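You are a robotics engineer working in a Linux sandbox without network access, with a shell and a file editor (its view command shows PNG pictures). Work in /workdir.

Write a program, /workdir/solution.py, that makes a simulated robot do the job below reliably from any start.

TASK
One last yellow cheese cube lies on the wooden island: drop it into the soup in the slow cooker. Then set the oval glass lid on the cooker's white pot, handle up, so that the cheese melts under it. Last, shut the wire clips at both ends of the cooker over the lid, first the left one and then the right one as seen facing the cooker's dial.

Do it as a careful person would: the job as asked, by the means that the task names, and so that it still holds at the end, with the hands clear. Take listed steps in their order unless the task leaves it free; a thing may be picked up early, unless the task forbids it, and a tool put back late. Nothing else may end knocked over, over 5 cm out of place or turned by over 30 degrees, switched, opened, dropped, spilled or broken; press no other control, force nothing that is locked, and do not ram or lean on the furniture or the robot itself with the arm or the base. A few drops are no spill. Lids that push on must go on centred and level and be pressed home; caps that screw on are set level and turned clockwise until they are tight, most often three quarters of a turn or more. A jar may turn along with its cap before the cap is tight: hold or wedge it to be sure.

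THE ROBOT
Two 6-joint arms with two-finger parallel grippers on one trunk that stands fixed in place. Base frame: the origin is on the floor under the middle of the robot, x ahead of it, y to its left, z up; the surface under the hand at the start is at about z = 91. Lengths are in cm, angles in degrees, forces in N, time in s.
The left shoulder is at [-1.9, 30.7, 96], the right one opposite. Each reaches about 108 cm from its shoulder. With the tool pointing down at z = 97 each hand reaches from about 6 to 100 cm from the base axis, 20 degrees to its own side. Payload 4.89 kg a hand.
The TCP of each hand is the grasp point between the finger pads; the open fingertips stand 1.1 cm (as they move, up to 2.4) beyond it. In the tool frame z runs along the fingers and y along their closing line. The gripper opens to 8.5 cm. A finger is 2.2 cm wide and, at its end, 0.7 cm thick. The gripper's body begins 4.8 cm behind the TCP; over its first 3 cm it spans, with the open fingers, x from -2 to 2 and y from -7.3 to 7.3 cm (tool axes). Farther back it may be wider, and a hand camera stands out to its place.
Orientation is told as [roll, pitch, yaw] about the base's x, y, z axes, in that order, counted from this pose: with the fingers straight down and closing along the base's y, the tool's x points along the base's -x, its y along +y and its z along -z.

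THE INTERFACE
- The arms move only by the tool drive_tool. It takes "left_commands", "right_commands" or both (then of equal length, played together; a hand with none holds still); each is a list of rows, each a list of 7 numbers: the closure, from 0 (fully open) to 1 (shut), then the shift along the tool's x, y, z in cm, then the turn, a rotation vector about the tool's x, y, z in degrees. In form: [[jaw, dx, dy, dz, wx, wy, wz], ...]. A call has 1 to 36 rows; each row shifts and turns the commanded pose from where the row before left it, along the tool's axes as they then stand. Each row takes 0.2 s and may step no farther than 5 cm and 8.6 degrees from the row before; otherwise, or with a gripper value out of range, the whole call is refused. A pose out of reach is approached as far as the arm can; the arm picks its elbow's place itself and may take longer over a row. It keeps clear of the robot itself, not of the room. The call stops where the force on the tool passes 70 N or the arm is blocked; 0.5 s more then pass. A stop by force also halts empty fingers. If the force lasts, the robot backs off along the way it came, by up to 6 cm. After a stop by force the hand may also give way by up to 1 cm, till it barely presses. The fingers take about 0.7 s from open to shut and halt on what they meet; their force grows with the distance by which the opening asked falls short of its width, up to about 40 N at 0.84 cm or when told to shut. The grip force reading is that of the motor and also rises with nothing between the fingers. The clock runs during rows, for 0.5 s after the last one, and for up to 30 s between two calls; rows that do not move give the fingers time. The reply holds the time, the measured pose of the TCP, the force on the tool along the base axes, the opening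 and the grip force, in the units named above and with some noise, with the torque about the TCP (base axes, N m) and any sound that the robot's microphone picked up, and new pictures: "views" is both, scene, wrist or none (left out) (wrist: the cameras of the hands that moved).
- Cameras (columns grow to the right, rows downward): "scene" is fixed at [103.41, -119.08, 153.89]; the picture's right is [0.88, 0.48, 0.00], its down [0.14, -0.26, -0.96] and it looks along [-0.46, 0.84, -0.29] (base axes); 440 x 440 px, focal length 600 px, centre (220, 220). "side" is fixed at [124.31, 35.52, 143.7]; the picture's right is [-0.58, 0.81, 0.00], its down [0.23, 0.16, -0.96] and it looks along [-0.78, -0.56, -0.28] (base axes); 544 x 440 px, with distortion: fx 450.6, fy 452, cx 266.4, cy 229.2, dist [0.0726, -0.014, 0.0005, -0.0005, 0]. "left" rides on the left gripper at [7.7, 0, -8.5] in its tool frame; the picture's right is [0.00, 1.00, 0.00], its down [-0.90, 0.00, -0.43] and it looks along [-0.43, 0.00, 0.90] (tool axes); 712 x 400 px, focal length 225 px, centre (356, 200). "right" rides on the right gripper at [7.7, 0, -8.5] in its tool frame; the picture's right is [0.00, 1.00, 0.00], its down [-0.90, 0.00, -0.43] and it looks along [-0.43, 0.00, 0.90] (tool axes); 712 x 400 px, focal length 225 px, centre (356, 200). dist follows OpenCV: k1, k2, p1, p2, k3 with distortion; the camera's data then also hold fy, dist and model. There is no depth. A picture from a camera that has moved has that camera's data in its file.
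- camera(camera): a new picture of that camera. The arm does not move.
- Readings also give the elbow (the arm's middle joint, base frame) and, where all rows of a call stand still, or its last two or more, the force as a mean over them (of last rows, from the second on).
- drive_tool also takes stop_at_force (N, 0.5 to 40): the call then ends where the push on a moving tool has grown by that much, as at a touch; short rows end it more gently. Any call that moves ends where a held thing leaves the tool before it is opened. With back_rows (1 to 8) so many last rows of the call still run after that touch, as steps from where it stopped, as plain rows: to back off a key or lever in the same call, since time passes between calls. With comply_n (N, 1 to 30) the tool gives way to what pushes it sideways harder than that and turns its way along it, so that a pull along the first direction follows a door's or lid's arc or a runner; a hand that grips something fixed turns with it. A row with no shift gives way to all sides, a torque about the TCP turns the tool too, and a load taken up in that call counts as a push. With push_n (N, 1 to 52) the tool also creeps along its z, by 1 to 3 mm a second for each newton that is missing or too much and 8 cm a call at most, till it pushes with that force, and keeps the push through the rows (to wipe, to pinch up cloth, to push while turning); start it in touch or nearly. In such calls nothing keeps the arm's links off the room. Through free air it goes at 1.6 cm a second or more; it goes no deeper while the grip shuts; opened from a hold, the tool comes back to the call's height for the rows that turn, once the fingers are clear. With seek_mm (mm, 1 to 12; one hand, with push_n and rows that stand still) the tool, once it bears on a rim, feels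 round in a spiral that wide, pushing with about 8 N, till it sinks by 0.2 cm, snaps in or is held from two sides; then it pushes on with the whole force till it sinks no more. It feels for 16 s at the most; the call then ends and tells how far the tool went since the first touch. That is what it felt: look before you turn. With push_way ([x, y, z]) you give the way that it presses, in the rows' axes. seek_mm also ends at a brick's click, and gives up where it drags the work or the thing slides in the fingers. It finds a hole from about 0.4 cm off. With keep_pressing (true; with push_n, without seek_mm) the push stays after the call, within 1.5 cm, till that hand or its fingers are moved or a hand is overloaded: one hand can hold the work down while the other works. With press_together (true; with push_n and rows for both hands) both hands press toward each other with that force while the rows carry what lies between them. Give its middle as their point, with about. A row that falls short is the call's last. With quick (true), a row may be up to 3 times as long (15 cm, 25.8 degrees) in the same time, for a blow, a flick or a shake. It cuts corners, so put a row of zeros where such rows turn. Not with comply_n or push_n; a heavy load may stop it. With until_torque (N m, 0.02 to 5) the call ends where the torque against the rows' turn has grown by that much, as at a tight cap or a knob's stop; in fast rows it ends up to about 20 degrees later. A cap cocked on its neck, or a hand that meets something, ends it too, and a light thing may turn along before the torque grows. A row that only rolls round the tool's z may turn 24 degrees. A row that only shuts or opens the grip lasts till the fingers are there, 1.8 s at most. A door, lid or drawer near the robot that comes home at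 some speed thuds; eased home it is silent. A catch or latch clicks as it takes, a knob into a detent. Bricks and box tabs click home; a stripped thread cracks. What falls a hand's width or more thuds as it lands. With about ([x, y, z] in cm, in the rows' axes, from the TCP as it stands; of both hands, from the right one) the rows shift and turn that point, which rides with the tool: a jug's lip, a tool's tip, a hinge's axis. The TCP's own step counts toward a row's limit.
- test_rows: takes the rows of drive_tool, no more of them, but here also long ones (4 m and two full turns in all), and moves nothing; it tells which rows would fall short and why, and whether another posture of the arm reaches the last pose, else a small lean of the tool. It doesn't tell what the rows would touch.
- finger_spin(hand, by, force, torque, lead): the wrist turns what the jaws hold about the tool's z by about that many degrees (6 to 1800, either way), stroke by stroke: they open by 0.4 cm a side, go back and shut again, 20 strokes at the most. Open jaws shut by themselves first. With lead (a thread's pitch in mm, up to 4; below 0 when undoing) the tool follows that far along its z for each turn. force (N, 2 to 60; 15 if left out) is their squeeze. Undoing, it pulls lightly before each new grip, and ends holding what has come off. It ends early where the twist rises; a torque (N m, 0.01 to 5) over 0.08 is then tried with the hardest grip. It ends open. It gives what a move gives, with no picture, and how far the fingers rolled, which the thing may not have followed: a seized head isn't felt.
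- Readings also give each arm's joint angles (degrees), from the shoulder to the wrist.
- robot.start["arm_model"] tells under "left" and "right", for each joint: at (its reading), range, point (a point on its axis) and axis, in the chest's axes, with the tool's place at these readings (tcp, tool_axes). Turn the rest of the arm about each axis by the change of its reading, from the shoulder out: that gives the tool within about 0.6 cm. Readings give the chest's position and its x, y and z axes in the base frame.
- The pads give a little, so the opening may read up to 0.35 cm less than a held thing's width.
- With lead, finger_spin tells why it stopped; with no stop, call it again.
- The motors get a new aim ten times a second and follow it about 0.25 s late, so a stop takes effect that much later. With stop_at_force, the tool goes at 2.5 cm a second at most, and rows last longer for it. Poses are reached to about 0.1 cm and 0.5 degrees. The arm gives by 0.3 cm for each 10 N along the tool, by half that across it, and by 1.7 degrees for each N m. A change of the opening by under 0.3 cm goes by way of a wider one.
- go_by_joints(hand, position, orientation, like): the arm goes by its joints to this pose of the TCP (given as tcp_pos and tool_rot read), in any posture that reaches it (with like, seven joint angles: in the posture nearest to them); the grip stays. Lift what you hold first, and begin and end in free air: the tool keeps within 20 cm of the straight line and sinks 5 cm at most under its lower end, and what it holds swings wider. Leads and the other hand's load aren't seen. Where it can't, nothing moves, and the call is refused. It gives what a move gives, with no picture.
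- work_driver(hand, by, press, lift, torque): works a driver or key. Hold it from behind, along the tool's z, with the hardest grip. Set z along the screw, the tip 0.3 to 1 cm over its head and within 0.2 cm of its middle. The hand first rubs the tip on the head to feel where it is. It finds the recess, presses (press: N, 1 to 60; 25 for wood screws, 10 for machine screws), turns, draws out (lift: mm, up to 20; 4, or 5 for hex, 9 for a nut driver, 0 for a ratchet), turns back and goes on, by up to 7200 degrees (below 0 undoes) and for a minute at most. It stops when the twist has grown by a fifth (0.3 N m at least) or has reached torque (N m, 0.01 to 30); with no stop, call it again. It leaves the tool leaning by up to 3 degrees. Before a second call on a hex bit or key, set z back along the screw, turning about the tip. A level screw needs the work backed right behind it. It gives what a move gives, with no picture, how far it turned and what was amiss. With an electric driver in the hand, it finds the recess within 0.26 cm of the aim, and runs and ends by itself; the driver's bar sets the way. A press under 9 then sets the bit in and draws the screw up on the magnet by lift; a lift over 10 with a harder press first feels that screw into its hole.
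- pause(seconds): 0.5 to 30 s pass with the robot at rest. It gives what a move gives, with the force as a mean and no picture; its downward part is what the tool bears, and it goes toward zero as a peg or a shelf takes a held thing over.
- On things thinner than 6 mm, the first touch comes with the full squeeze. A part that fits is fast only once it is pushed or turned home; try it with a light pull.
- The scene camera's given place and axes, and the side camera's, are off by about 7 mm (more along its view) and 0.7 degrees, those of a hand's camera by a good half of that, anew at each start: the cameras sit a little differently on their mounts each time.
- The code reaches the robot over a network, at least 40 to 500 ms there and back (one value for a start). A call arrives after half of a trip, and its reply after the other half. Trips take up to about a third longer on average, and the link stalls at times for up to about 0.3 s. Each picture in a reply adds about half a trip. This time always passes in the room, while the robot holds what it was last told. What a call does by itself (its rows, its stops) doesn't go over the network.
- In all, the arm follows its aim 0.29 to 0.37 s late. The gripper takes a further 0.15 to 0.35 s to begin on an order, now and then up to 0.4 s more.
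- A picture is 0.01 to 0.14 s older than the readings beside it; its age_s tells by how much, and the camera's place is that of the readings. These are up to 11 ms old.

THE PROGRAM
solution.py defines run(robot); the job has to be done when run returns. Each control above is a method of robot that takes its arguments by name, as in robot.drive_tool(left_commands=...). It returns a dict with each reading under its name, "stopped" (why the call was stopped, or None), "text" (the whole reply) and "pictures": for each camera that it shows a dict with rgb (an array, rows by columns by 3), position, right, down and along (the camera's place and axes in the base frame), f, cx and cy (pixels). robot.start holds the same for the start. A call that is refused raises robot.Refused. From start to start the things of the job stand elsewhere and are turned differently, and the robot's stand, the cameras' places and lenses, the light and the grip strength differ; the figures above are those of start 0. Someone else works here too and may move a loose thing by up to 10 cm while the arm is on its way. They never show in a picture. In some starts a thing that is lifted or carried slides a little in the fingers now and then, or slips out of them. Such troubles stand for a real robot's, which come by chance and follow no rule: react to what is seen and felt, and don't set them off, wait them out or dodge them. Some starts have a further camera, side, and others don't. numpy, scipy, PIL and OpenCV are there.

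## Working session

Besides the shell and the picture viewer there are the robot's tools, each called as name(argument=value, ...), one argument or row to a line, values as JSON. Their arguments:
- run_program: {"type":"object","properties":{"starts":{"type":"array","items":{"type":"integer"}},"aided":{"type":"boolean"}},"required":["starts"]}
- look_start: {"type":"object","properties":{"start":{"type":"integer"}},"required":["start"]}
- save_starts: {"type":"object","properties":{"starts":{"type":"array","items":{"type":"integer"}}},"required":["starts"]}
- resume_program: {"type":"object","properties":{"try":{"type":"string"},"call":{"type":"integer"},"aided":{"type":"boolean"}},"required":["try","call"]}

Start 0 reads:
clock: 0.0
left_tcp_pos: [38.65, 3.08, 131.66]
left_tool_rot: [0.0, 0.0, 0.0]
left_ft_force: [0.1, -0.1, 0.3]
left_moment: [-0.02, 0.03, 0.02]
left_finger_gap: 8.51
left_grasp_force: 0.1
left_joint angles: [34.7, 5.4, 0.0, 58.0, 63.4, 90.0, 34.7]
left_elbow: [8.53, 38.95, 138.4]
right_tcp_pos: [38.35, -28.19, 131.67]
right_tool_rot: [0.0, 0.0, 0.0]
right_ft_force: [-0.9, 0.2, 0.1]
right_moment: [0.0, 0.0, -0.02]
right_finger_gap: 8.53
right_grasp_force: 0.0
right_joint angles: [0.7, -16.1, 0.0, 77.0, 61.0, 90.0, 0.7]
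right_elbow: [-5.58, -41.23, 136.85]
chest position: [0.01, -0.01, 96.0]
chest axes: [[1.0, 0.0, 0.0], [0.0, 1.0, 0.0], [0.0, 0.0, 1.0]]
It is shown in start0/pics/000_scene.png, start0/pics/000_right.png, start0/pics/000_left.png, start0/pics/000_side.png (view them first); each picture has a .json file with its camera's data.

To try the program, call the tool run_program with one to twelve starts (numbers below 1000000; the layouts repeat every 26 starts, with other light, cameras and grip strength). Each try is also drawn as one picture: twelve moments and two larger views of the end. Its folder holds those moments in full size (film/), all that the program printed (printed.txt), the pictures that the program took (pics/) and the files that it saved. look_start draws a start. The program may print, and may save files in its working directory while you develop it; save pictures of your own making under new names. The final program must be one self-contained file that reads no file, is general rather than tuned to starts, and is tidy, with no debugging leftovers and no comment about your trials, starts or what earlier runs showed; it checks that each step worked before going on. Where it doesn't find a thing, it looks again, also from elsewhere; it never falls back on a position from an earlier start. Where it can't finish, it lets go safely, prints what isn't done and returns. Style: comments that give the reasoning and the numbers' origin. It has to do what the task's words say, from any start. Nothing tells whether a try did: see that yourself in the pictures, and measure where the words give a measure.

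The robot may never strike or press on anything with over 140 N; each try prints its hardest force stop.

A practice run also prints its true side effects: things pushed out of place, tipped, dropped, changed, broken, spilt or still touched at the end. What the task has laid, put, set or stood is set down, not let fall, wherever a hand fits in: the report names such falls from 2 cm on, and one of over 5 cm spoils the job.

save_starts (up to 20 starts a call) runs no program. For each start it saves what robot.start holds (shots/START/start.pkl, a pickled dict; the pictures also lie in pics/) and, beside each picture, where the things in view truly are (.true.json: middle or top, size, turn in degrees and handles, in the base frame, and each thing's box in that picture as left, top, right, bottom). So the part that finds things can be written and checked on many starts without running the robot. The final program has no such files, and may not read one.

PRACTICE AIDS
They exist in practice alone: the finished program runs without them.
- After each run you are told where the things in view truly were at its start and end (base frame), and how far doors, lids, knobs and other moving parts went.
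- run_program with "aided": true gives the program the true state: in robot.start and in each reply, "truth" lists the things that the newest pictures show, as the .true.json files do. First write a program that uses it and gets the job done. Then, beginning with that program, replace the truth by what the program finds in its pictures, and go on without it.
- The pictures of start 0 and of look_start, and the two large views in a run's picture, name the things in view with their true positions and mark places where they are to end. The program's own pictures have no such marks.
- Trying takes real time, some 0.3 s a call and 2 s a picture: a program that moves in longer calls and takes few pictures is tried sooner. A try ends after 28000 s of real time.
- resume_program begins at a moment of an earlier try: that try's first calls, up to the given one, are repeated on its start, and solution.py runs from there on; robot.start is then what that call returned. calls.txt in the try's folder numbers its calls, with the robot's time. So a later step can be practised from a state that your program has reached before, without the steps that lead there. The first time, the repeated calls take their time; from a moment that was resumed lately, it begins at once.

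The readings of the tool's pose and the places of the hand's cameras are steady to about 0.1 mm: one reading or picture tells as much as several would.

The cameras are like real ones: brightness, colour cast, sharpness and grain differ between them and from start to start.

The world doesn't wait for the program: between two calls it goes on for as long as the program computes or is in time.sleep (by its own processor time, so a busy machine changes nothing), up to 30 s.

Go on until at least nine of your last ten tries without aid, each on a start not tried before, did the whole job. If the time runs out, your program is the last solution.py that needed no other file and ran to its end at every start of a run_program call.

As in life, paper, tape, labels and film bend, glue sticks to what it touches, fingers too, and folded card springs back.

```bash
cd /workdir; ls -laR . | head -50; cat start0/pics/*.json; nproc; python3 -V; python3 -c "import cv2, scipy, numpy; print(cv2.__version__, scipy.__version__, numpy.__version__)"; pip list 2>/dev/null
```

```text
.:
total 16
drwxr-xr-x  4 agent agent 4096 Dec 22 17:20 .
drwxr-xr-x 22 root  root  4096 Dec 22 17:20 ..
drwxr-xr-x  2 agent agent 4096 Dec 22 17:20 pics
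drwxr-xr-x  3 agent agent 4096 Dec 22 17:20 start0

./pics:
total 8
drwxr-xr-x 2 agent agent 4096 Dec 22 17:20 .
drwxr-xr-x 4 agent agent 4096 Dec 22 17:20 ..

./start0:
total 12
drwxr-xr-x 3 agent agent 4096 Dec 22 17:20 .
drwxr-xr-x 4 agent agent 4096 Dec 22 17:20 ..
drwxr-xr-x 2 agent agent 4096 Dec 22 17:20 pics

./start0/pics:
total 1308
drwxr-xr-x 2 agent agent   4096 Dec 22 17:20 .
drwxr-xr-x 3 agent agent   4096 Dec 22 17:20 ..
-rw-r--r-- 1 agent agent    193 Jan  1  1970 000_left.json
-rw-r--r-- 1 agent agent 366046 Jan  1  1970 000_left.png
-rw-r--r-- 1 agent agent    194 Jan  1  1970 000_right.json
-rw-r--r-- 1 agent agent 372206 Jan  1  1970 000_right.png
-rw-r--r-- 1 agent agent    198 Jan  1  1970 000_scene.json
-rw-r--r-- 1 agent agent 260530 Jan  1  1970 000_scene.png
-rw-r--r-- 1 agent agent    274 Jan  1  1970 000_side.json
-rw-r--r-- 1 agent agent 308327 Jan  1  1970 000_side.png
{"position": [31.01, 3.02, 140.17], "right": [0.0003, 1.0, -0.0015], "down": [0.9026, 0.0003, 0.4305], "along": [0.4305, -0.0015, -0.9026], "f": 225.0, "cx": 356.0, "cy": 200.0, "age_s": 0.042}{"position": [30.66, -28.18, 140.14], "right": [0.0005, 1.0, -0.0019], "down": [0.9025, 0.0003, 0.4306], "along": [0.4306, -0.002, -0.9025], "f": 225.0, "cx": 356.0, "cy": 200.0, "age_s": 0.043}{"position": [103.41, -119.08, 153.89], "right": [0.8776, 0.4793, 0.0], "down": [0.1396, -0.2556, -0.9566], "along": [-0.4585, 0.8396, -0.2913], "f": 600.1, "cx": 220.0, "cy": 220.0, "age_s": 0.044}{"position": [124.31, 35.52, 143.7], "right": [-0.5819, 0.8133, 0.0], "down": [0.2275, 0.1627, -0.9601], "along": [-0.7808, -0.5587, -0.2797], "f": 450.6, "cx": 266.4, "cy": 229.2, "fy": 452.0, "dist": [0.0726, -0.014, 0.0005, -0.0005, 0], "model": "radial", "age_s": 0.074}2
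Python 3.13.15
4.12.0 1.16.1 2.3.5
```

View /workdir/start0/pics/000_scene.png

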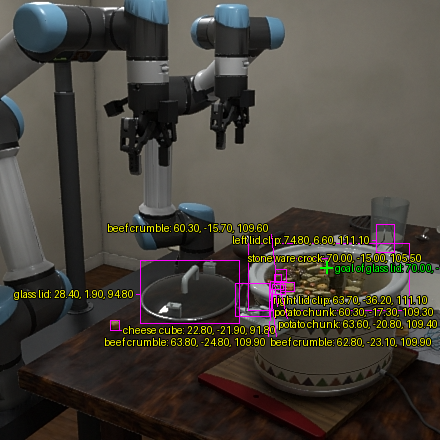

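View /workdir/start0/pics/000_right.png

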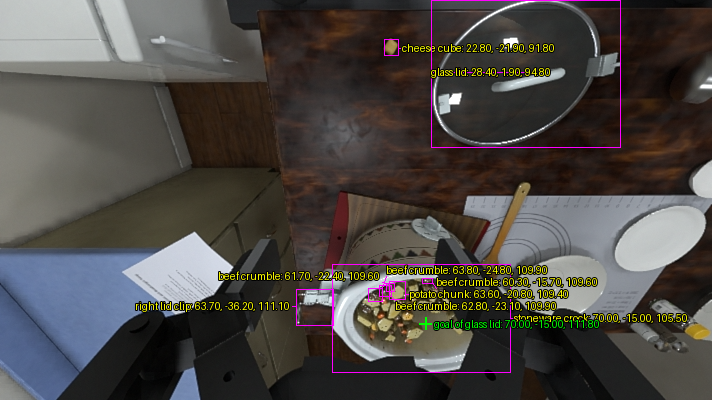

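View /workdir/start0/pics/000_left.png

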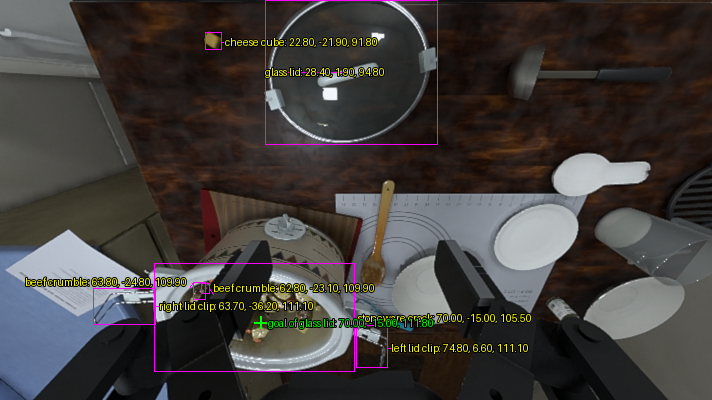

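View /workdir/start0/pics/000_side.png

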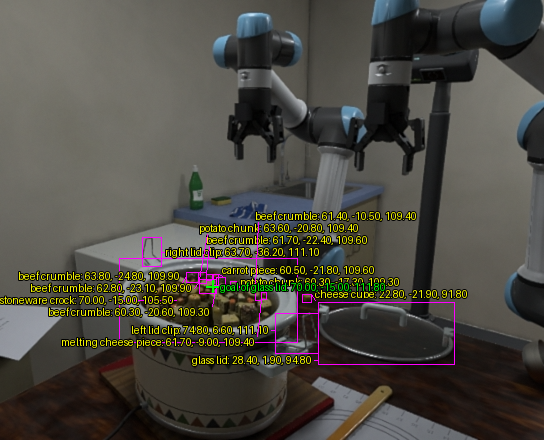

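save_starts(
  starts=[0,1,2,3,4,5,6,7,8,9,10,11,12],
)

```text
shots/0: start.pkl, pics/000_scene.true.json, pics/000_right.true.json, pics/000_left.true.json, pics/000_side.true.json
shots/1: start.pkl, pics/000_scene.true.json, pics/000_right.true.json, pics/000_left.true.json, pics/000_side.true.json
shots/2: start.pkl, pics/000_scene.true.json, pics/000_right.true.json, pics/000_left.true.json, pics/000_side.true.json
shots/3: start.pkl, pics/000_scene.true.json, pics/000_right.true.json, pics/000_left.true.json, pics/000_side.true.json
shots/4: start.pkl, pics/000_scene.true.json, pics/000_right.true.json, pics/000_left.true.json, pics/000_side.true.json
shots/5: start.pkl, pics/000_scene.true.json, pics/000_right.true.json, pics/000_left.true.json, pics/000_side.true.json
shots/6: start.pkl, pics/000_scene.true.json, pics/000_right.true.json, pics/000_left.true.json, pics/000_side.true.json
shots/7: start.pkl, pics/000_scene.true.json, pics/000_right.true.json, pics/000_left.true.json, pics/000_side.true.json
shots/8: start.pkl, pics/000_scene.true.json, pics/000_right.true.json, pics/000_left.true.json, pics/000_side.true.json
shots/9: start.pkl, pics/000_scene.true.json, pics/000_right.true.json, pics/000_left.true.json, pics/000_side.true.json
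shots/10: start.pkl, pics/000_scene.true.json, pics/000_right.true.json, pics/000_left.true.json, pics/000_side.true.json
shots/11: start.pkl, pics/000_scene.true.json, pics/000_right.true.json, pics/000_left.true.json, pics/000_side.true.json
shots/12: start.pkl, pics/000_scene.true.json, pics/000_right.true.json, pics/000_left.true.json, pics/000_side.true.json
```

```bash
cd /workdir; ls -R shots/0; cat shots/0/pics/000_left.true.json; echo; python3 -c "
import pickle
d=pickle.load(open('shots/0/start.pkl','rb'))
for k,v in d.items():
    if k=='pictures':
        for c,p in v.items(): print(c,{a:(b.shape if a=='rgb' else b) for a,b in p.items()})
    else: print(k,':',v)
"
```

```text
shots/0:
pics
start.pkl

shots/0/pics:
000_left.json
000_left.png
000_left.true.json
000_right.json
000_right.png
000_right.true.json
000_scene.json
000_scene.png
000_scene.true.json
000_side.json
000_side.png
000_side.true.json
{"time_s": 0.0, "things": [{"name": "cheese cube", "centre": [22.8, -21.9, 91.8], "size": [1.9, 1.8, 1.6], "yaw": -34.0, "tilt": 0, "foot_top_z": [91.0, 92.6], "box": [205, 32, 221, 49]}, {"name": "stoneware crock", "centre": [70.0, -15.0, 105.5], "size": [35.6, 28.1, 14.3], "yaw": -104.0, "tilt": 0, "foot_top_z": [98.4, 112.7], "handles": [[74.2, 1.9, 111.9], [65.8, -31.9, 111.9]], "box": [154, 263, 354, 371]}, {"name": "glass lid", "centre": [28.4, 1.9, 94.8], "size": [30.7, 24.7, 7.5], "yaw": 103.0, "tilt": 0, "foot_top_z": [91.0, 98.5], "handles": [[28.4, 1.9, 97.5]], "box": [265, 0, 437, 144]}, {"name": "crock rim", "top": [70.0, -15.0, 111.8], "size": [2.4, 2.4], "yaw": -104.0}, {"name": "left lid clip", "centre": [74.8, 6.6, 111.1], "handles": [[75.0, 7.2, 111.0]], "moves": "turns", "axis": [0.97, -0.24, 0.0], "pivot": [74.0, 3.3, 110.3], "now": 16.0, "shut_open":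 [90.0, 16.0], "box": [356, 325, 387, 367]}, {"name": "right lid clip", "centre": [63.7, -36.2, 111.1], "handles": [[63.6, -36.8, 111.0]], "moves": "turns", "axis": [-0.97, 0.24, 0.0], "pivot": [64.5, -33.0, 110.3], "now": 16.0, "shut_open": [90.0, 16.0], "box": [93, 288, 155, 324]}, {"name": "carrot piece", "centre": [60.5, -21.8, 109.6], "size": [1.1, 1.1, 2.2], "yaw": -104.0, "tilt": 1, "foot_top_z": [108.5, 110.7]}, {"name": "beef crumble", "centre": [60.3, -20.6, 109.3], "size": [1.3, 1.2, 1.7], "yaw": -104.0, "tilt": 1, "foot_top_z": [108.5, 110.2]}, {"name": "beef crumble", "centre": [61.7, -22.4, 109.6], "size": [2.3, 1.8, 2.1], "yaw": -104.0, "tilt": 1, "foot_top_z": [108.5, 110.7]}, {"name": "potato chunk", "centre": [60.3, -17.3, 109.3], "size": [1.4, 1.3, 1.6], "yaw": -104.0, "tilt": 0, "foot_top_z": [108.5, 110.1]}, {"name": "beef crumble", "centre": [62.8, -23.1, 109.9], "size": [2.2, 2.3, 2.7], "yaw": -104.0, "tilt": 0, "foot_top_z": [108.5, 111.3], "box": [201, 283, 209, 293]}, {"name": "beef crumble", "centre": [60.3, -15.7, 109.6], "size": [1.8, 2.0, 2.2], "yaw": -104.0, "tilt": 0, "foot_top_z": [108.5, 110.8]}, {"name": "beef crumble", "centre": [63.8, -24.8, 109.9], "size": [2.8, 2.3, 2.7], "yaw": -104.0, "tilt": 0, "foot_top_z": [108.5, 111.3], "box": [193, 282, 205, 299]}, {"name": "melting cheese piece", "centre": [61.7, -9.0, 109.4], "size": [1.5, 0.8, 1.9], "yaw": -104.0, "tilt": 0, "foot_top_z": [108.5, 110.4]}, {"name": "potato chunk", "centre": [63.6, -20.8, 109.4], "size": [2.7, 3.8, 1.7], "yaw": -104.0, "tilt": 0, "foot_top_z": [108.5, 110.3]}, {"name": "beef crumble", "centre": [61.4, -10.5, 109.4], "size": [1.6, 1.5, 1.9], "yaw": -104.0, "tilt": 0, "foot_top_z": [108.5, 110.4]}]}
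stopped : None
text : clock: 0.0
left_tcp_pos: [38.65, 3.08, 131.66]
left_tool_rot: [0.0, 0.0, 0.0]
left_ft_force: [0.1, -0.1, 0.3]
left_moment: [-0.02, 0.03, 0.02]
left_finger_gap: 8.51
left_grasp_force: 0.1
left_joint angles: [34.7, 5.4, 0.0, 58.0, 63.4, 90.0, 34.7]
left_elbow: [8.53, 38.95, 138.4]
right_tcp_pos: [38.35, -28.19, 131.67]
right_tool_rot: [0.0, 0.0, 0.0]
right_ft_force: [-0.9, 0.2, 0.1]
right_moment: [0.0, 0.0, -0.02]
right_finger_gap: 8.53
right_grasp_force: 0.0
right_joint angles: [0.7, -16.1, 0.0, 77.0, 61.0, 90.0, 0.7]
right_elbow: [-5.58, -41.23, 136.85]
chest position: [0.01, -0.01, 96.0]
chest axes: [[1.0, 0.0, 0.0], [0.0, 1.0, 0.0], [0.0, 0.0, 1.0]]
clock : 0.0
left_tcp_pos : [38.65, 3.08, 131.66]
left_tool_rot : [0.0, 0.0, 0.0]
left_ft_force : [0.1, -0.1, 0.3]
left_moment : [-0.02, 0.03, 0.02]
left_finger_gap : 8.51
left_grasp_force : 0.1
left_joint angles : [34.7, 5.4, 0.0, 58.0, 63.4, 90.0, 34.7]
left_elbow : [8.53, 38.95, 138.4]
right_tcp_pos : [38.35, -28.19, 131.67]
right_tool_rot : [0.0, 0.0, 0.0]
right_ft_force : [-0.9, 0.2, 0.1]
right_moment : [0.0, 0.0, -0.02]
right_finger_gap : 8.53
right_grasp_force : 0.0
right_joint angles : [0.7, -16.1, 0.0, 77.0, 61.0, 90.0, 0.7]
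right_elbow : [-5.58, -41.23, 136.85]
chest position : [0.01, -0.01, 96.0]
chest axes : [[1.0, 0.0, 0.0], [0.0, 1.0, 0.0], [0.0, 0.0, 1.0]]
scene {'position': array([ 103.41, -119.08,  153.89]), 'right': array([0.8776, 0.4793, 0.    ]), 'down': array([ 0.1396, -0.2556, -0.9566]), 'along': array([-0.4585,  0.8396, -0.2913]), 'f': 600.1, 'cx': 220.0, 'cy': 220.0, 'age_s': 0.044, 'rgb': (440, 440, 3)}
right {'position': array([ 30.66, -28.18, 140.14]), 'right': array([ 5.0e-04,  1.0e+00, -1.9e-03]), 'down': array([9.025e-01, 3.000e-04, 4.306e-01]), 'along': array([ 0.4306, -0.002 , -0.9025]), 'f': 225.0, 'cx': 356.0, 'cy': 200.0, 'age_s': 0.043, 'rgb': (400, 712, 3)}
left {'position': array([ 31.01,   3.02, 140.17]), 'right': array([ 3.0e-04,  1.0e+00, -1.5e-03]), 'down': array([9.026e-01, 3.000e-04, 4.305e-01]), 'along': array([ 0.4305, -0.0015, -0.9026]), 'f': 225.0, 'cx': 356.0, 'cy': 200.0, 'age_s': 0.042, 'rgb': (400, 712, 3)}
side {'position': array([124.31,  35.52, 143.7 ]), 'right': array([-0.5819,  0.8133,  0.    ]), 'down': array([ 0.2275,  0.1627, -0.9601]), 'along': array([-0.7808, -0.5587, -0.2797]), 'f': 450.6, 'cx': 266.4, 'cy': 229.2, 'fy': 452.0, 'dist': array([ 0.0726, -0.014 ,  0.0005, -0.0005,  0.    ]), 'model': 'radial', 'age_s': 0.074, 'rgb': (440, 544, 3)}
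arm_model : {'left': {'at': [34.73, 5.38, 0.0, 57.98, 63.36, 90.02, 34.74], 'range': [[-170.0, 170.0], [-95.0, 112.0], [0.0, 0.0], [2.0, 164.0], [-66.0, 273.0], [-170.0, 170.0], [-175.0, 175.0]], 'point': [[6.0, 42.0, 0.0], [-1.86, 30.66, 0.0], [-1.86, 30.66, 0.0], [8.88, 39.15, 42.31], [37.67, 19.19, 59.89], [30.44, 8.75, 59.89], [38.66, 3.06, 49.89]], 'axis': [[0.0, 0.0, -1.0], [0.5698, 0.8218, 0.0], [0.0, 0.0, 0.0], [0.5698, 0.8218, 0.0], [-0.5698, -0.8218, 0.0], [0.8218, -0.5698, 0.0], [-0.0002, -0.0004, 1.0]], 'slides': [False, False, False, False, False, False, False], 'tcp': [38.66, 3.06, 35.68], 'tool_axes': [[-1.0, -0.0001, -0.0002], [-0.0001, 1.0, 0.0004], [0.0002, 0.0004, -1.0]]}, 'right': {'at': [0.72, -16.07, 0.0, 77.02, 60.96, 90.01, 0.72], 'range': [[-170.0, 170.0], [-95.0, 112.0], [0.0, 0.0], [2.0, 164.0], [-66.0, 273.0], [-170.0, 170.0], [-175.0, 175.0]], 'point': [[6.0, -42.0, 0.0], [5.83, -28.2, 0.0], [5.83, -28.2, 0.0], [-5.77, -41.45, 40.84], [28.49, -41.02, 59.87], [28.33, -28.32, 59.87], [38.34, -28.19, 49.88]], 'axis': [[0.0, 0.0, 1.0], [-0.0126, 0.9999, 0.0], [0.0, 0.0, 0.0], [-0.0126, 0.9999, 0.0], [0.0126, -0.9999, 0.0], [-0.9999, -0.0126, -0.0001], [0.0001, -0.0002, -1.0]], 'slides': [False, False, False, False, False, False, False], 'tcp': [38.34, -28.2, 35.67], 'tool_axes': [[-1.0, -0.0001, -0.0001], [-0.0001, 1.0, -0.0002], [0.0001, -0.0002, -1.0]]}}
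```

save_starts(
  starts=[13,14,15,16,17,18,19,20,21,22,23,24,25],
)

```text
shots/13: start.pkl, pics/000_scene.true.json, pics/000_right.true.json, pics/000_left.true.json, pics/000_side.true.json
shots/14: start.pkl, pics/000_scene.true.json, pics/000_right.true.json, pics/000_left.true.json, pics/000_side.true.json
shots/15: start.pkl, pics/000_scene.true.json, pics/000_right.true.json, pics/000_left.true.json, pics/000_side.true.json
shots/16: start.pkl, pics/000_scene.true.json, pics/000_right.true.json, pics/000_left.true.json, pics/000_side.true.json
shots/17: start.pkl, pics/000_scene.true.json, pics/000_right.true.json, pics/000_left.true.json, pics/000_side.true.json
shots/18: start.pkl, pics/000_scene.true.json, pics/000_right.true.json, pics/000_left.true.json, pics/000_side.true.json
shots/19: start.pkl, pics/000_scene.true.json, pics/000_right.true.json, pics/000_left.true.json, pics/000_side.true.json
shots/20: start.pkl, pics/000_scene.true.json, pics/000_right.true.json, pics/000_left.true.json, pics/000_side.true.json
shots/21: start.pkl, pics/000_scene.true.json, pics/000_right.true.json, pics/000_left.true.json, pics/000_side.true.json
shots/22: start.pkl, pics/000_scene.true.json, pics/000_right.true.json, pics/000_left.true.json, pics/000_side.true.json
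shots/23: start.pkl, pics/000_scene.true.json, pics/000_right.true.json, pics/000_left.true.json, pics/000_side.true.json
shots/24: start.pkl, pics/000_scene.true.json, pics/000_right.true.json, pics/000_left.true.json, pics/000_side.true.json
shots/25: start.pkl, pics/000_scene.true.json, pics/000_right.true.json, pics/000_left.true.json, pics/000_side.true.json
```

```bash
cd /workdir; cat > summ.py <<'E'
import pickle, json, glob, sys, os
for s in sorted(int(x) for x in os.listdir('shots')):
    d=pickle.load(open(f'shots/{s}/start.pkl','rb'))
    T={}
    for f in glob.glob(f'shots/{s}/pics/*.true.json'):
        for t in json.load(open(f))['things']:
            T.setdefault(t['name'],t)
    g=lambda n,k:T.get(n,{}).get(k)
    print(s,'L',d['left_tcp_pos'],'R',d['right_tcp_pos'],d['left_tool_rot'],list(d['pictures']), d['chest position'])
    print('   cheese',g('cheese cube','centre'),g('cheese cube','size'),g('cheese cube','yaw'),'| lid',g('glass lid','centre'),g('glass lid','size'),g('glass lid','yaw'),'| crock',g('stoneware crock','centre'),g('stoneware crock','size'),g('stoneware crock','yaw'))
    print('   clipL',g('left lid clip','pivot'),g('left lid clip','now'),'clipR',g('right lid clip','pivot'),g('right lid clip','now'))
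E
python3 summ.py
```

```text
0 L [38.65, 3.08, 131.66] R [38.35, -28.19, 131.67] [0.0, 0.0, 0.0] ['scene', 'right', 'left', 'side'] [0.01, -0.01, 96.0]
   cheese [22.8, -21.9, 91.8] [1.9, 1.8, 1.6] -34.0 | lid [28.4, 1.9, 94.8] [30.7, 24.7, 7.5] 103.0 | crock [70.0, -15.0, 105.5] [35.6, 28.1, 14.3] -104.0
   clipL [74.0, 3.3, 110.3] 16.0 clipR [64.5, -33.0, 110.3] 16.0
1 L [37.75, 9.04, 131.71] R [33.03, -20.33, 136.09] [0.0, 0.0, 0.0] ['scene', 'right', 'left', 'side'] [-0.0, 0.01, 96.0]
   cheese [47.6, -19.8, 91.8] [1.9, 1.8, 1.6] -67.0 | lid [32.0, 7.0, 94.8] [30.7, 24.7, 7.5] -90.0 | crock [70.0, -10.0, 105.5] [35.6, 28.1, 14.3] -104.0
   clipL [74.0, 8.3, 110.3] 16.0 clipR [64.5, -28.0, 110.3] 16.0
2 L [36.57, 12.96, 136.94] R [32.32, -21.47, 137.67] [0.0, 0.0, 0.0] ['scene', 'right', 'left', 'side'] [0.01, 0.01, 96.02]
   cheese [45.6, -13.0, 91.8] [1.9, 1.8, 1.6] -106.0 | lid [31.3, 3.0, 94.8] [30.7, 24.7, 7.5] 0.0 | crock [70.0, -10.0, 105.5] [35.6, 28.1, 14.3] -104.0
   clipL [74.0, 8.3, 110.3] 16.0 clipR [64.5, -28.0, 110.3] 16.0
3 L [38.32, 6.1, 131.7] R [38.34, -28.2, 131.7] [0.0, 0.0, 0.0] ['scene', 'right', 'left', 'side'] [0.0, 0.01, 96.0]
   cheese [27.0, -31.1, 91.8] [1.9, 1.8, 1.6] -43.0 | lid [33.1, 0.2, 94.8] [30.7, 24.7, 7.5] -84.0 | crock [70.0, -15.0, 105.5] [35.6, 28.1, 14.3] -104.0
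   clipL [74.0, 3.3, 110.3] 16.0 clipR [64.5, -33.0, 110.3] 16.0
4 L [37.76, 9.0, 131.7] R [32.51, -21.21, 136.42] [0.0, 0.0, 0.0] ['scene', 'right', 'left', 'side'] [-0.01, -0.01, 96.01]
   cheese [27.4, -20.8, 91.8] [1.9, 1.8, 1.6] 120.0 | lid [32.0, 7.0, 94.8] [30.7, 24.7, 7.5] -90.0 | crock [70.0, -10.0, 105.5] [35.6, 28.1, 14.3] -104.0
   clipL [74.0, 8.3, 110.3] 16.0 clipR [64.5, -28.0, 110.3] 16.0
5 L [36.98, 11.75, 136.06] R [35.01, -16.73, 137.33] [0.0, 0.0, 0.0] ['scene', 'right', 'left', 'side'] [0.01, -0.01, 96.01]
   cheese [45.3, -19.5, 91.8] [1.9, 1.8, 1.6] -166.0 | lid [33.5, 5.7, 94.8] [30.7, 24.7, 7.5] 85.0 | crock [70.0, -10.0, 105.5] [35.6, 28.1, 14.3] -104.0
   clipL [74.0, 8.3, 110.3] 16.0 clipR [64.5, -28.0, 110.3] 16.0
6 L [37.29, 10.64, 137.34] R [35.68, -15.24, 131.68] [0.0, 0.0, 0.0] ['scene', 'right', 'left', 'side'] [-0.01, 0.0, 96.0]
   cheese [71.3, -13.8, 91.8] [1.9, 1.8, 1.6] -101.0 | lid [57.0, 12.0, 94.8] [30.7, 24.7, 7.5] -90.0 | crock [95.0, -5.0, 105.5] [35.6, 28.1, 14.3] -104.0
   clipL [99.0, 13.3, 110.3] 16.0 clipR [89.5, -23.0, 110.3] 16.0
7 L [34.99, 16.82, 136.58] R [33.83, -18.95, 131.69] [0.0, 0.0, 0.0] ['scene', 'right', 'left', 'side'] [0.01, -0.01, 96.0]
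   cheese [36.0, -19.2, 91.8] [1.9, 1.8, 1.6] -87.0 | lid [37.9, 7.8, 94.8] [30.7, 24.7, 7.5] -85.0 | crock [80.0, 0.0, 105.5] [35.6, 28.1, 14.3] -104.0
   clipL [84.0, 18.3, 110.3] 16.0 clipR [74.5, -18.0, 110.3] 16.0
8 L [36.11, 14.19, 131.71] R [34.36, -18.06, 131.68] [0.0, 0.0, 0.0] ['scene', 'right', 'left', 'side'] [-0.01, 0.0, 96.0]
   cheese [70.8, -29.0, 91.8] [1.9, 1.8, 1.6] -151.0 | lid [53.1, 1.6, 94.8] [30.7, 24.7, 7.5] 76.0 | crock [95.0, -5.0, 105.5] [35.6, 28.1, 14.3] -104.0
   clipL [99.0, 13.3, 110.3] 16.0 clipR [89.5, -23.0, 110.3] 16.0
9 L [36.27, 13.77, 131.71] R [34.25, -18.24, 136.57] [0.0, 0.0, 0.0] ['scene', 'right', 'left', 'side'] [0.01, -0.01, 95.99]
   cheese [45.5, -17.3, 91.8] [1.9, 1.8, 1.6] -170.0 | lid [40.7, 12.3, 94.8] [30.7, 24.7, 7.5] -84.0 | crock [80.0, 0.0, 105.5] [35.6, 28.1, 14.3] -104.0
   clipL [84.0, 18.3, 110.3] 16.0 clipR [74.5, -18.0, 110.3] 16.0
10 L [38.69, -2.6, 131.67] R [32.87, -34.2, 131.68] [0.0, 0.0, 0.0] ['scene', 'right', 'left', 'side'] [-0.0, -0.01, 96.0]
   cheese [43.9, -39.0, 91.8] [1.9, 1.8, 1.6] -96.0 | lid [47.0, -18.0, 94.8] [30.7, 24.7, 7.5] -90.0 | crock [85.0, -35.0, 105.5] [35.6, 28.1, 14.3] -104.0
   clipL [89.0, -16.7, 110.3] 16.0 clipR [79.5, -53.0, 110.3] 16.0
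11 L [38.46, 5.24, 131.71] R [33.12, -33.88, 133.83] [0.0, -0.1, -0.1] ['scene', 'right', 'left', 'side'] [0.0, -0.0, 96.02]
   cheese [51.7, -54.1, 91.8] [1.9, 1.8, 1.6] -113.0 | lid [48.2, -11.5, 94.8] [30.7, 24.7, 7.5] -83.0 | crock [90.0, -30.0, 105.5] [35.6, 28.1, 14.3] -104.0
   clipL [94.0, -11.7, 110.3] 16.0 clipR [84.5, -48.0, 110.3] 16.0
12 L [38.79, 1.66, 131.7] R [34.56, -32.49, 131.68] [0.0, 0.0, 0.0] ['scene', 'right', 'left', 'side'] [0.01, 0.0, 95.99]
   cheese [48.7, -36.5, 91.8] [1.9, 1.8, 1.6] -85.0 | lid [39.4, -14.0, 94.8] [30.7, 24.7, 7.5] 94.0 | crock [80.0, -30.0, 105.5] [35.6, 28.1, 14.3] -104.0
   clipL [84.0, -11.7, 110.3] 16.0 clipR [74.5, -48.0, 110.3] 16.0
13 L [38.79, 1.32, 131.69] R [36.93, -29.79, 131.66] [0.0, 0.0, 0.0] ['scene', 'right', 'left', 'side'] [-0.0, -0.0, 96.0]
   cheese [45.9, -41.7, 91.8] [1.9, 1.8, 1.6] -14.0 | lid [47.9, -19.8, 94.8] [30.7, 24.7, 7.5] 0.0 | crock [90.0, -30.0, 105.5] [35.6, 28.1, 14.3] -104.0
   clipL [94.0, -11.7, 110.3] 16.0 clipR [84.5, -48.0, 110.3] 16.0
14 L [37.16, 11.17, 131.71] R [34.63, -17.47, 136.75] [-0.2, 0.0, 0.0] ['scene', 'right', 'left', 'side'] [0.0, 0.02, 96.0]
   cheese [28.3, -19.7, 91.8] [1.9, 1.8, 1.6] -105.0 | lid [32.1, 2.8, 94.8] [30.7, 24.7, 7.5] 94.0 | crock [70.0, -10.0, 105.5] [35.6, 28.1, 14.3] -104.0
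   clipL [74.0, 8.3, 110.3] 16.0 clipR [64.5, -28.0, 110.3] 16.0
15 L [35.18, 16.35, 131.7] R [36.12, -14.07, 131.7] [0.0, 0.0, 0.0] ['scene', 'right', 'left', 'side'] [-0.02, -0.01, 96.0]
   cheese [51.8, -7.8, 91.8] [1.9, 1.8, 1.6] 80.0 | lid [41.1, 16.4, 94.8] [30.7, 24.7, 7.5] 74.0 | crock [80.0, 0.0, 105.5] [35.6, 28.1, 14.3] -104.0
   clipL [84.0, 18.3, 110.3] 16.0 clipR [74.5, -18.0, 110.3] 16.0
16 L [37.47, 10.12, 131.7] R [37.14, -29.47, 136.88] [0.0, 0.0, 0.0] ['scene', 'right', 'left', 'side'] [-0.01, 0.01, 96.0]
   cheese [41.5, -30.6, 91.8] [1.9, 1.8, 1.6] -161.0 | lid [31.0, 0.1, 94.8] [30.7, 24.7, 7.5] 93.0 | crock [70.0, -10.0, 105.5] [35.6, 28.1, 14.3] -104.0
   clipL [74.0, 8.3, 110.3] 16.0 clipR [64.5, -28.0, 110.3] 16.0
17 L [37.9, 8.28, 131.68] R [38.35, -27.9, 131.67] [0.0, 0.0, 0.0] ['scene', 'right', 'left', 'side'] [0.0, 0.01, 96.0]
   cheese [38.3, -24.0, 91.8] [1.9, 1.8, 1.6] 41.0 | lid [35.7, 5.4, 94.8] [30.7, 24.7, 7.5] -90.0 | crock [80.0, -10.0, 105.5] [35.6, 28.1, 14.3] -104.0
   clipL [84.0, 8.3, 110.3] 16.0 clipR [74.5, -28.0, 110.3] 16.0
18 L [37.09, 11.41, 131.68] R [33.95, -18.8, 131.68] [0.0, 0.0, 0.0] ['scene', 'right', 'left', 'side'] [0.0, -0.02, 96.01]
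   cheese [43.8, -10.7, 91.8] [1.9, 1.8, 1.6] -7.0 | lid [27.6, -0.6, 94.8] [30.7, 24.7, 7.5] -93.0 | crock [70.0, -10.0, 105.5] [35.6, 28.1, 14.3] -104.0
   clipL [74.0, 8.3, 110.3] 16.0 clipR [64.5, -28.0, 110.3] 16.0
19 L [36.73, 12.61, 137.21] R [33.81, -19.09, 135.77] [0.0, -0.1, 0.0] ['scene', 'right', 'left', 'side'] [0.01, -0.01, 96.01]
   cheese [44.6, -18.2, 91.8] [1.9, 1.8, 1.6] -152.0 | lid [28.4, 7.6, 94.8] [30.7, 24.7, 7.5] 97.0 | crock [70.0, -10.0, 105.5] [35.6, 28.1, 14.3] -104.0
   clipL [74.0, 8.3, 110.3] 16.0 clipR [64.5, -28.0, 110.3] 16.0
20 L [38.37, 5.93, 131.71] R [37.64, -28.84, 136.96] [0.0, 0.0, 0.0] ['scene', 'right', 'left', 'side'] [0.02, 0.01, 95.99]
   cheese [47.0, -34.7, 91.8] [1.9, 1.8, 1.6] -101.0 | lid [29.5, 1.0, 94.8] [30.7, 24.7, 7.5] 93.0 | crock [70.0, -10.0, 105.5] [35.6, 28.1, 14.3] -104.0
   clipL [74.0, 8.3, 110.3] 16.0 clipR [64.5, -28.0, 110.3] 16.0
21 L [37.17, 11.1, 131.72] R [34.76, -17.26, 135.71] [-0.2, 0.0, 0.0] ['scene', 'right', 'left', 'side'] [0.0, 0.0, 96.01]
   cheese [43.5, -24.3, 91.8] [1.9, 1.8, 1.6] -152.0 | lid [32.1, 2.5, 94.8] [30.7, 24.7, 7.5] 92.0 | crock [75.0, -10.0, 105.5] [35.6, 28.1, 14.3] -104.0
   clipL [79.0, 8.3, 110.3] 16.0 clipR [69.5, -28.0, 110.3] 16.0
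22 L [35.86, 14.8, 131.69] R [35.41, -15.85, 131.68] [0.0, 0.0, 0.0] ['scene', 'right', 'left', 'side'] [-0.0, -0.01, 96.01]
   cheese [76.2, -28.9, 91.8] [1.9, 1.8, 1.6] -76.0 | lid [49.7, 17.6, 94.8] [30.7, 24.7, 7.5] -7.0 | crock [90.0, 0.0, 105.5] [35.6, 28.1, 14.3] -104.0
   clipL [94.0, 18.3, 110.3] 16.0 clipR [84.5, -18.0, 110.3] 16.0
23 L [37.74, 9.11, 131.7] R [33.26, -19.98, 136.78] [0.0, 0.0, 0.0] ['scene', 'right', 'left', 'side'] [0.01, 0.01, 95.99]
   cheese [57.4, -26.0, 91.8] [1.9, 1.8, 1.6] -179.0 | lid [51.6, -1.2, 94.8] [30.7, 24.7, 7.5] -93.0 | crock [90.0, -20.0, 105.5] [35.6, 28.1, 14.3] -104.0
   clipL [94.0, -1.7, 110.3] 16.0 clipR [84.5, -38.0, 110.3] 16.0
24 L [38.8, 0.27, 136.4] R [38.54, -40.68, 131.69] [0.0, 0.0, 0.0] ['scene', 'right', 'left', 'side'] [0.0, 0.01, 96.0]
   cheese [36.2, -54.4, 91.8] [1.9, 1.8, 1.6] 27.0 | lid [42.0, -13.0, 94.8] [30.7, 24.7, 7.5] -90.0 | crock [80.0, -30.0, 105.5] [35.6, 28.1, 14.3] -104.0
   clipL [84.0, -11.7, 110.3] 16.0 clipR [74.5, -48.0, 110.3] 16.0
25 L [36.8, 12.32, 136.45] R [33.85, -18.95, 131.69] [0.0, 0.0, 0.0] ['scene', 'right', 'left', 'side'] [0.01, -0.02, 96.01]
   cheese [35.9, -25.6, 91.8] [1.9, 1.8, 1.6] 74.0 | lid [31.7, 3.9, 94.8] [30.7, 24.7, 7.5] -86.0 | crock [70.0, -10.0, 105.5] [35.6, 28.1, 14.3] -104.0
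   clipL [74.0, 8.3, 110.3] 16.0 clipR [64.5, -28.0, 110.3] 16.0
```

```bash
cd /workdir; mkdir -p v; cat > mont.py <<'E'
import pickle, sys, cv2, numpy as np
def load(s): return pickle.load(open(f'shots/{s}/start.pkl','rb'))
if __name__=='__main__':
    d=load(0)
    p=d['pictures']
    a=cv2.resize(p['scene']['rgb'][200:440,100:440],None,fx=4,fy=4,interpolation=cv2.INTER_CUBIC)
    cv2.imwrite('v/a.png',a[...,::-1])
    a=cv2.resize(p['side']['rgb'][200:440,100:470],None,fx=4,fy=4,interpolation=cv2.INTER_CUBIC)
    cv2.imwrite('v/b.png',a[...,::-1])
    a=cv2.resize(p['right']['rgb'],None,fx=2,fy=2,interpolation=cv2.INTER_CUBIC)
    cv2.imwrite('v/c.png',a[...,::-1])
E
python3 mont.py
```

```text
(no output)
```

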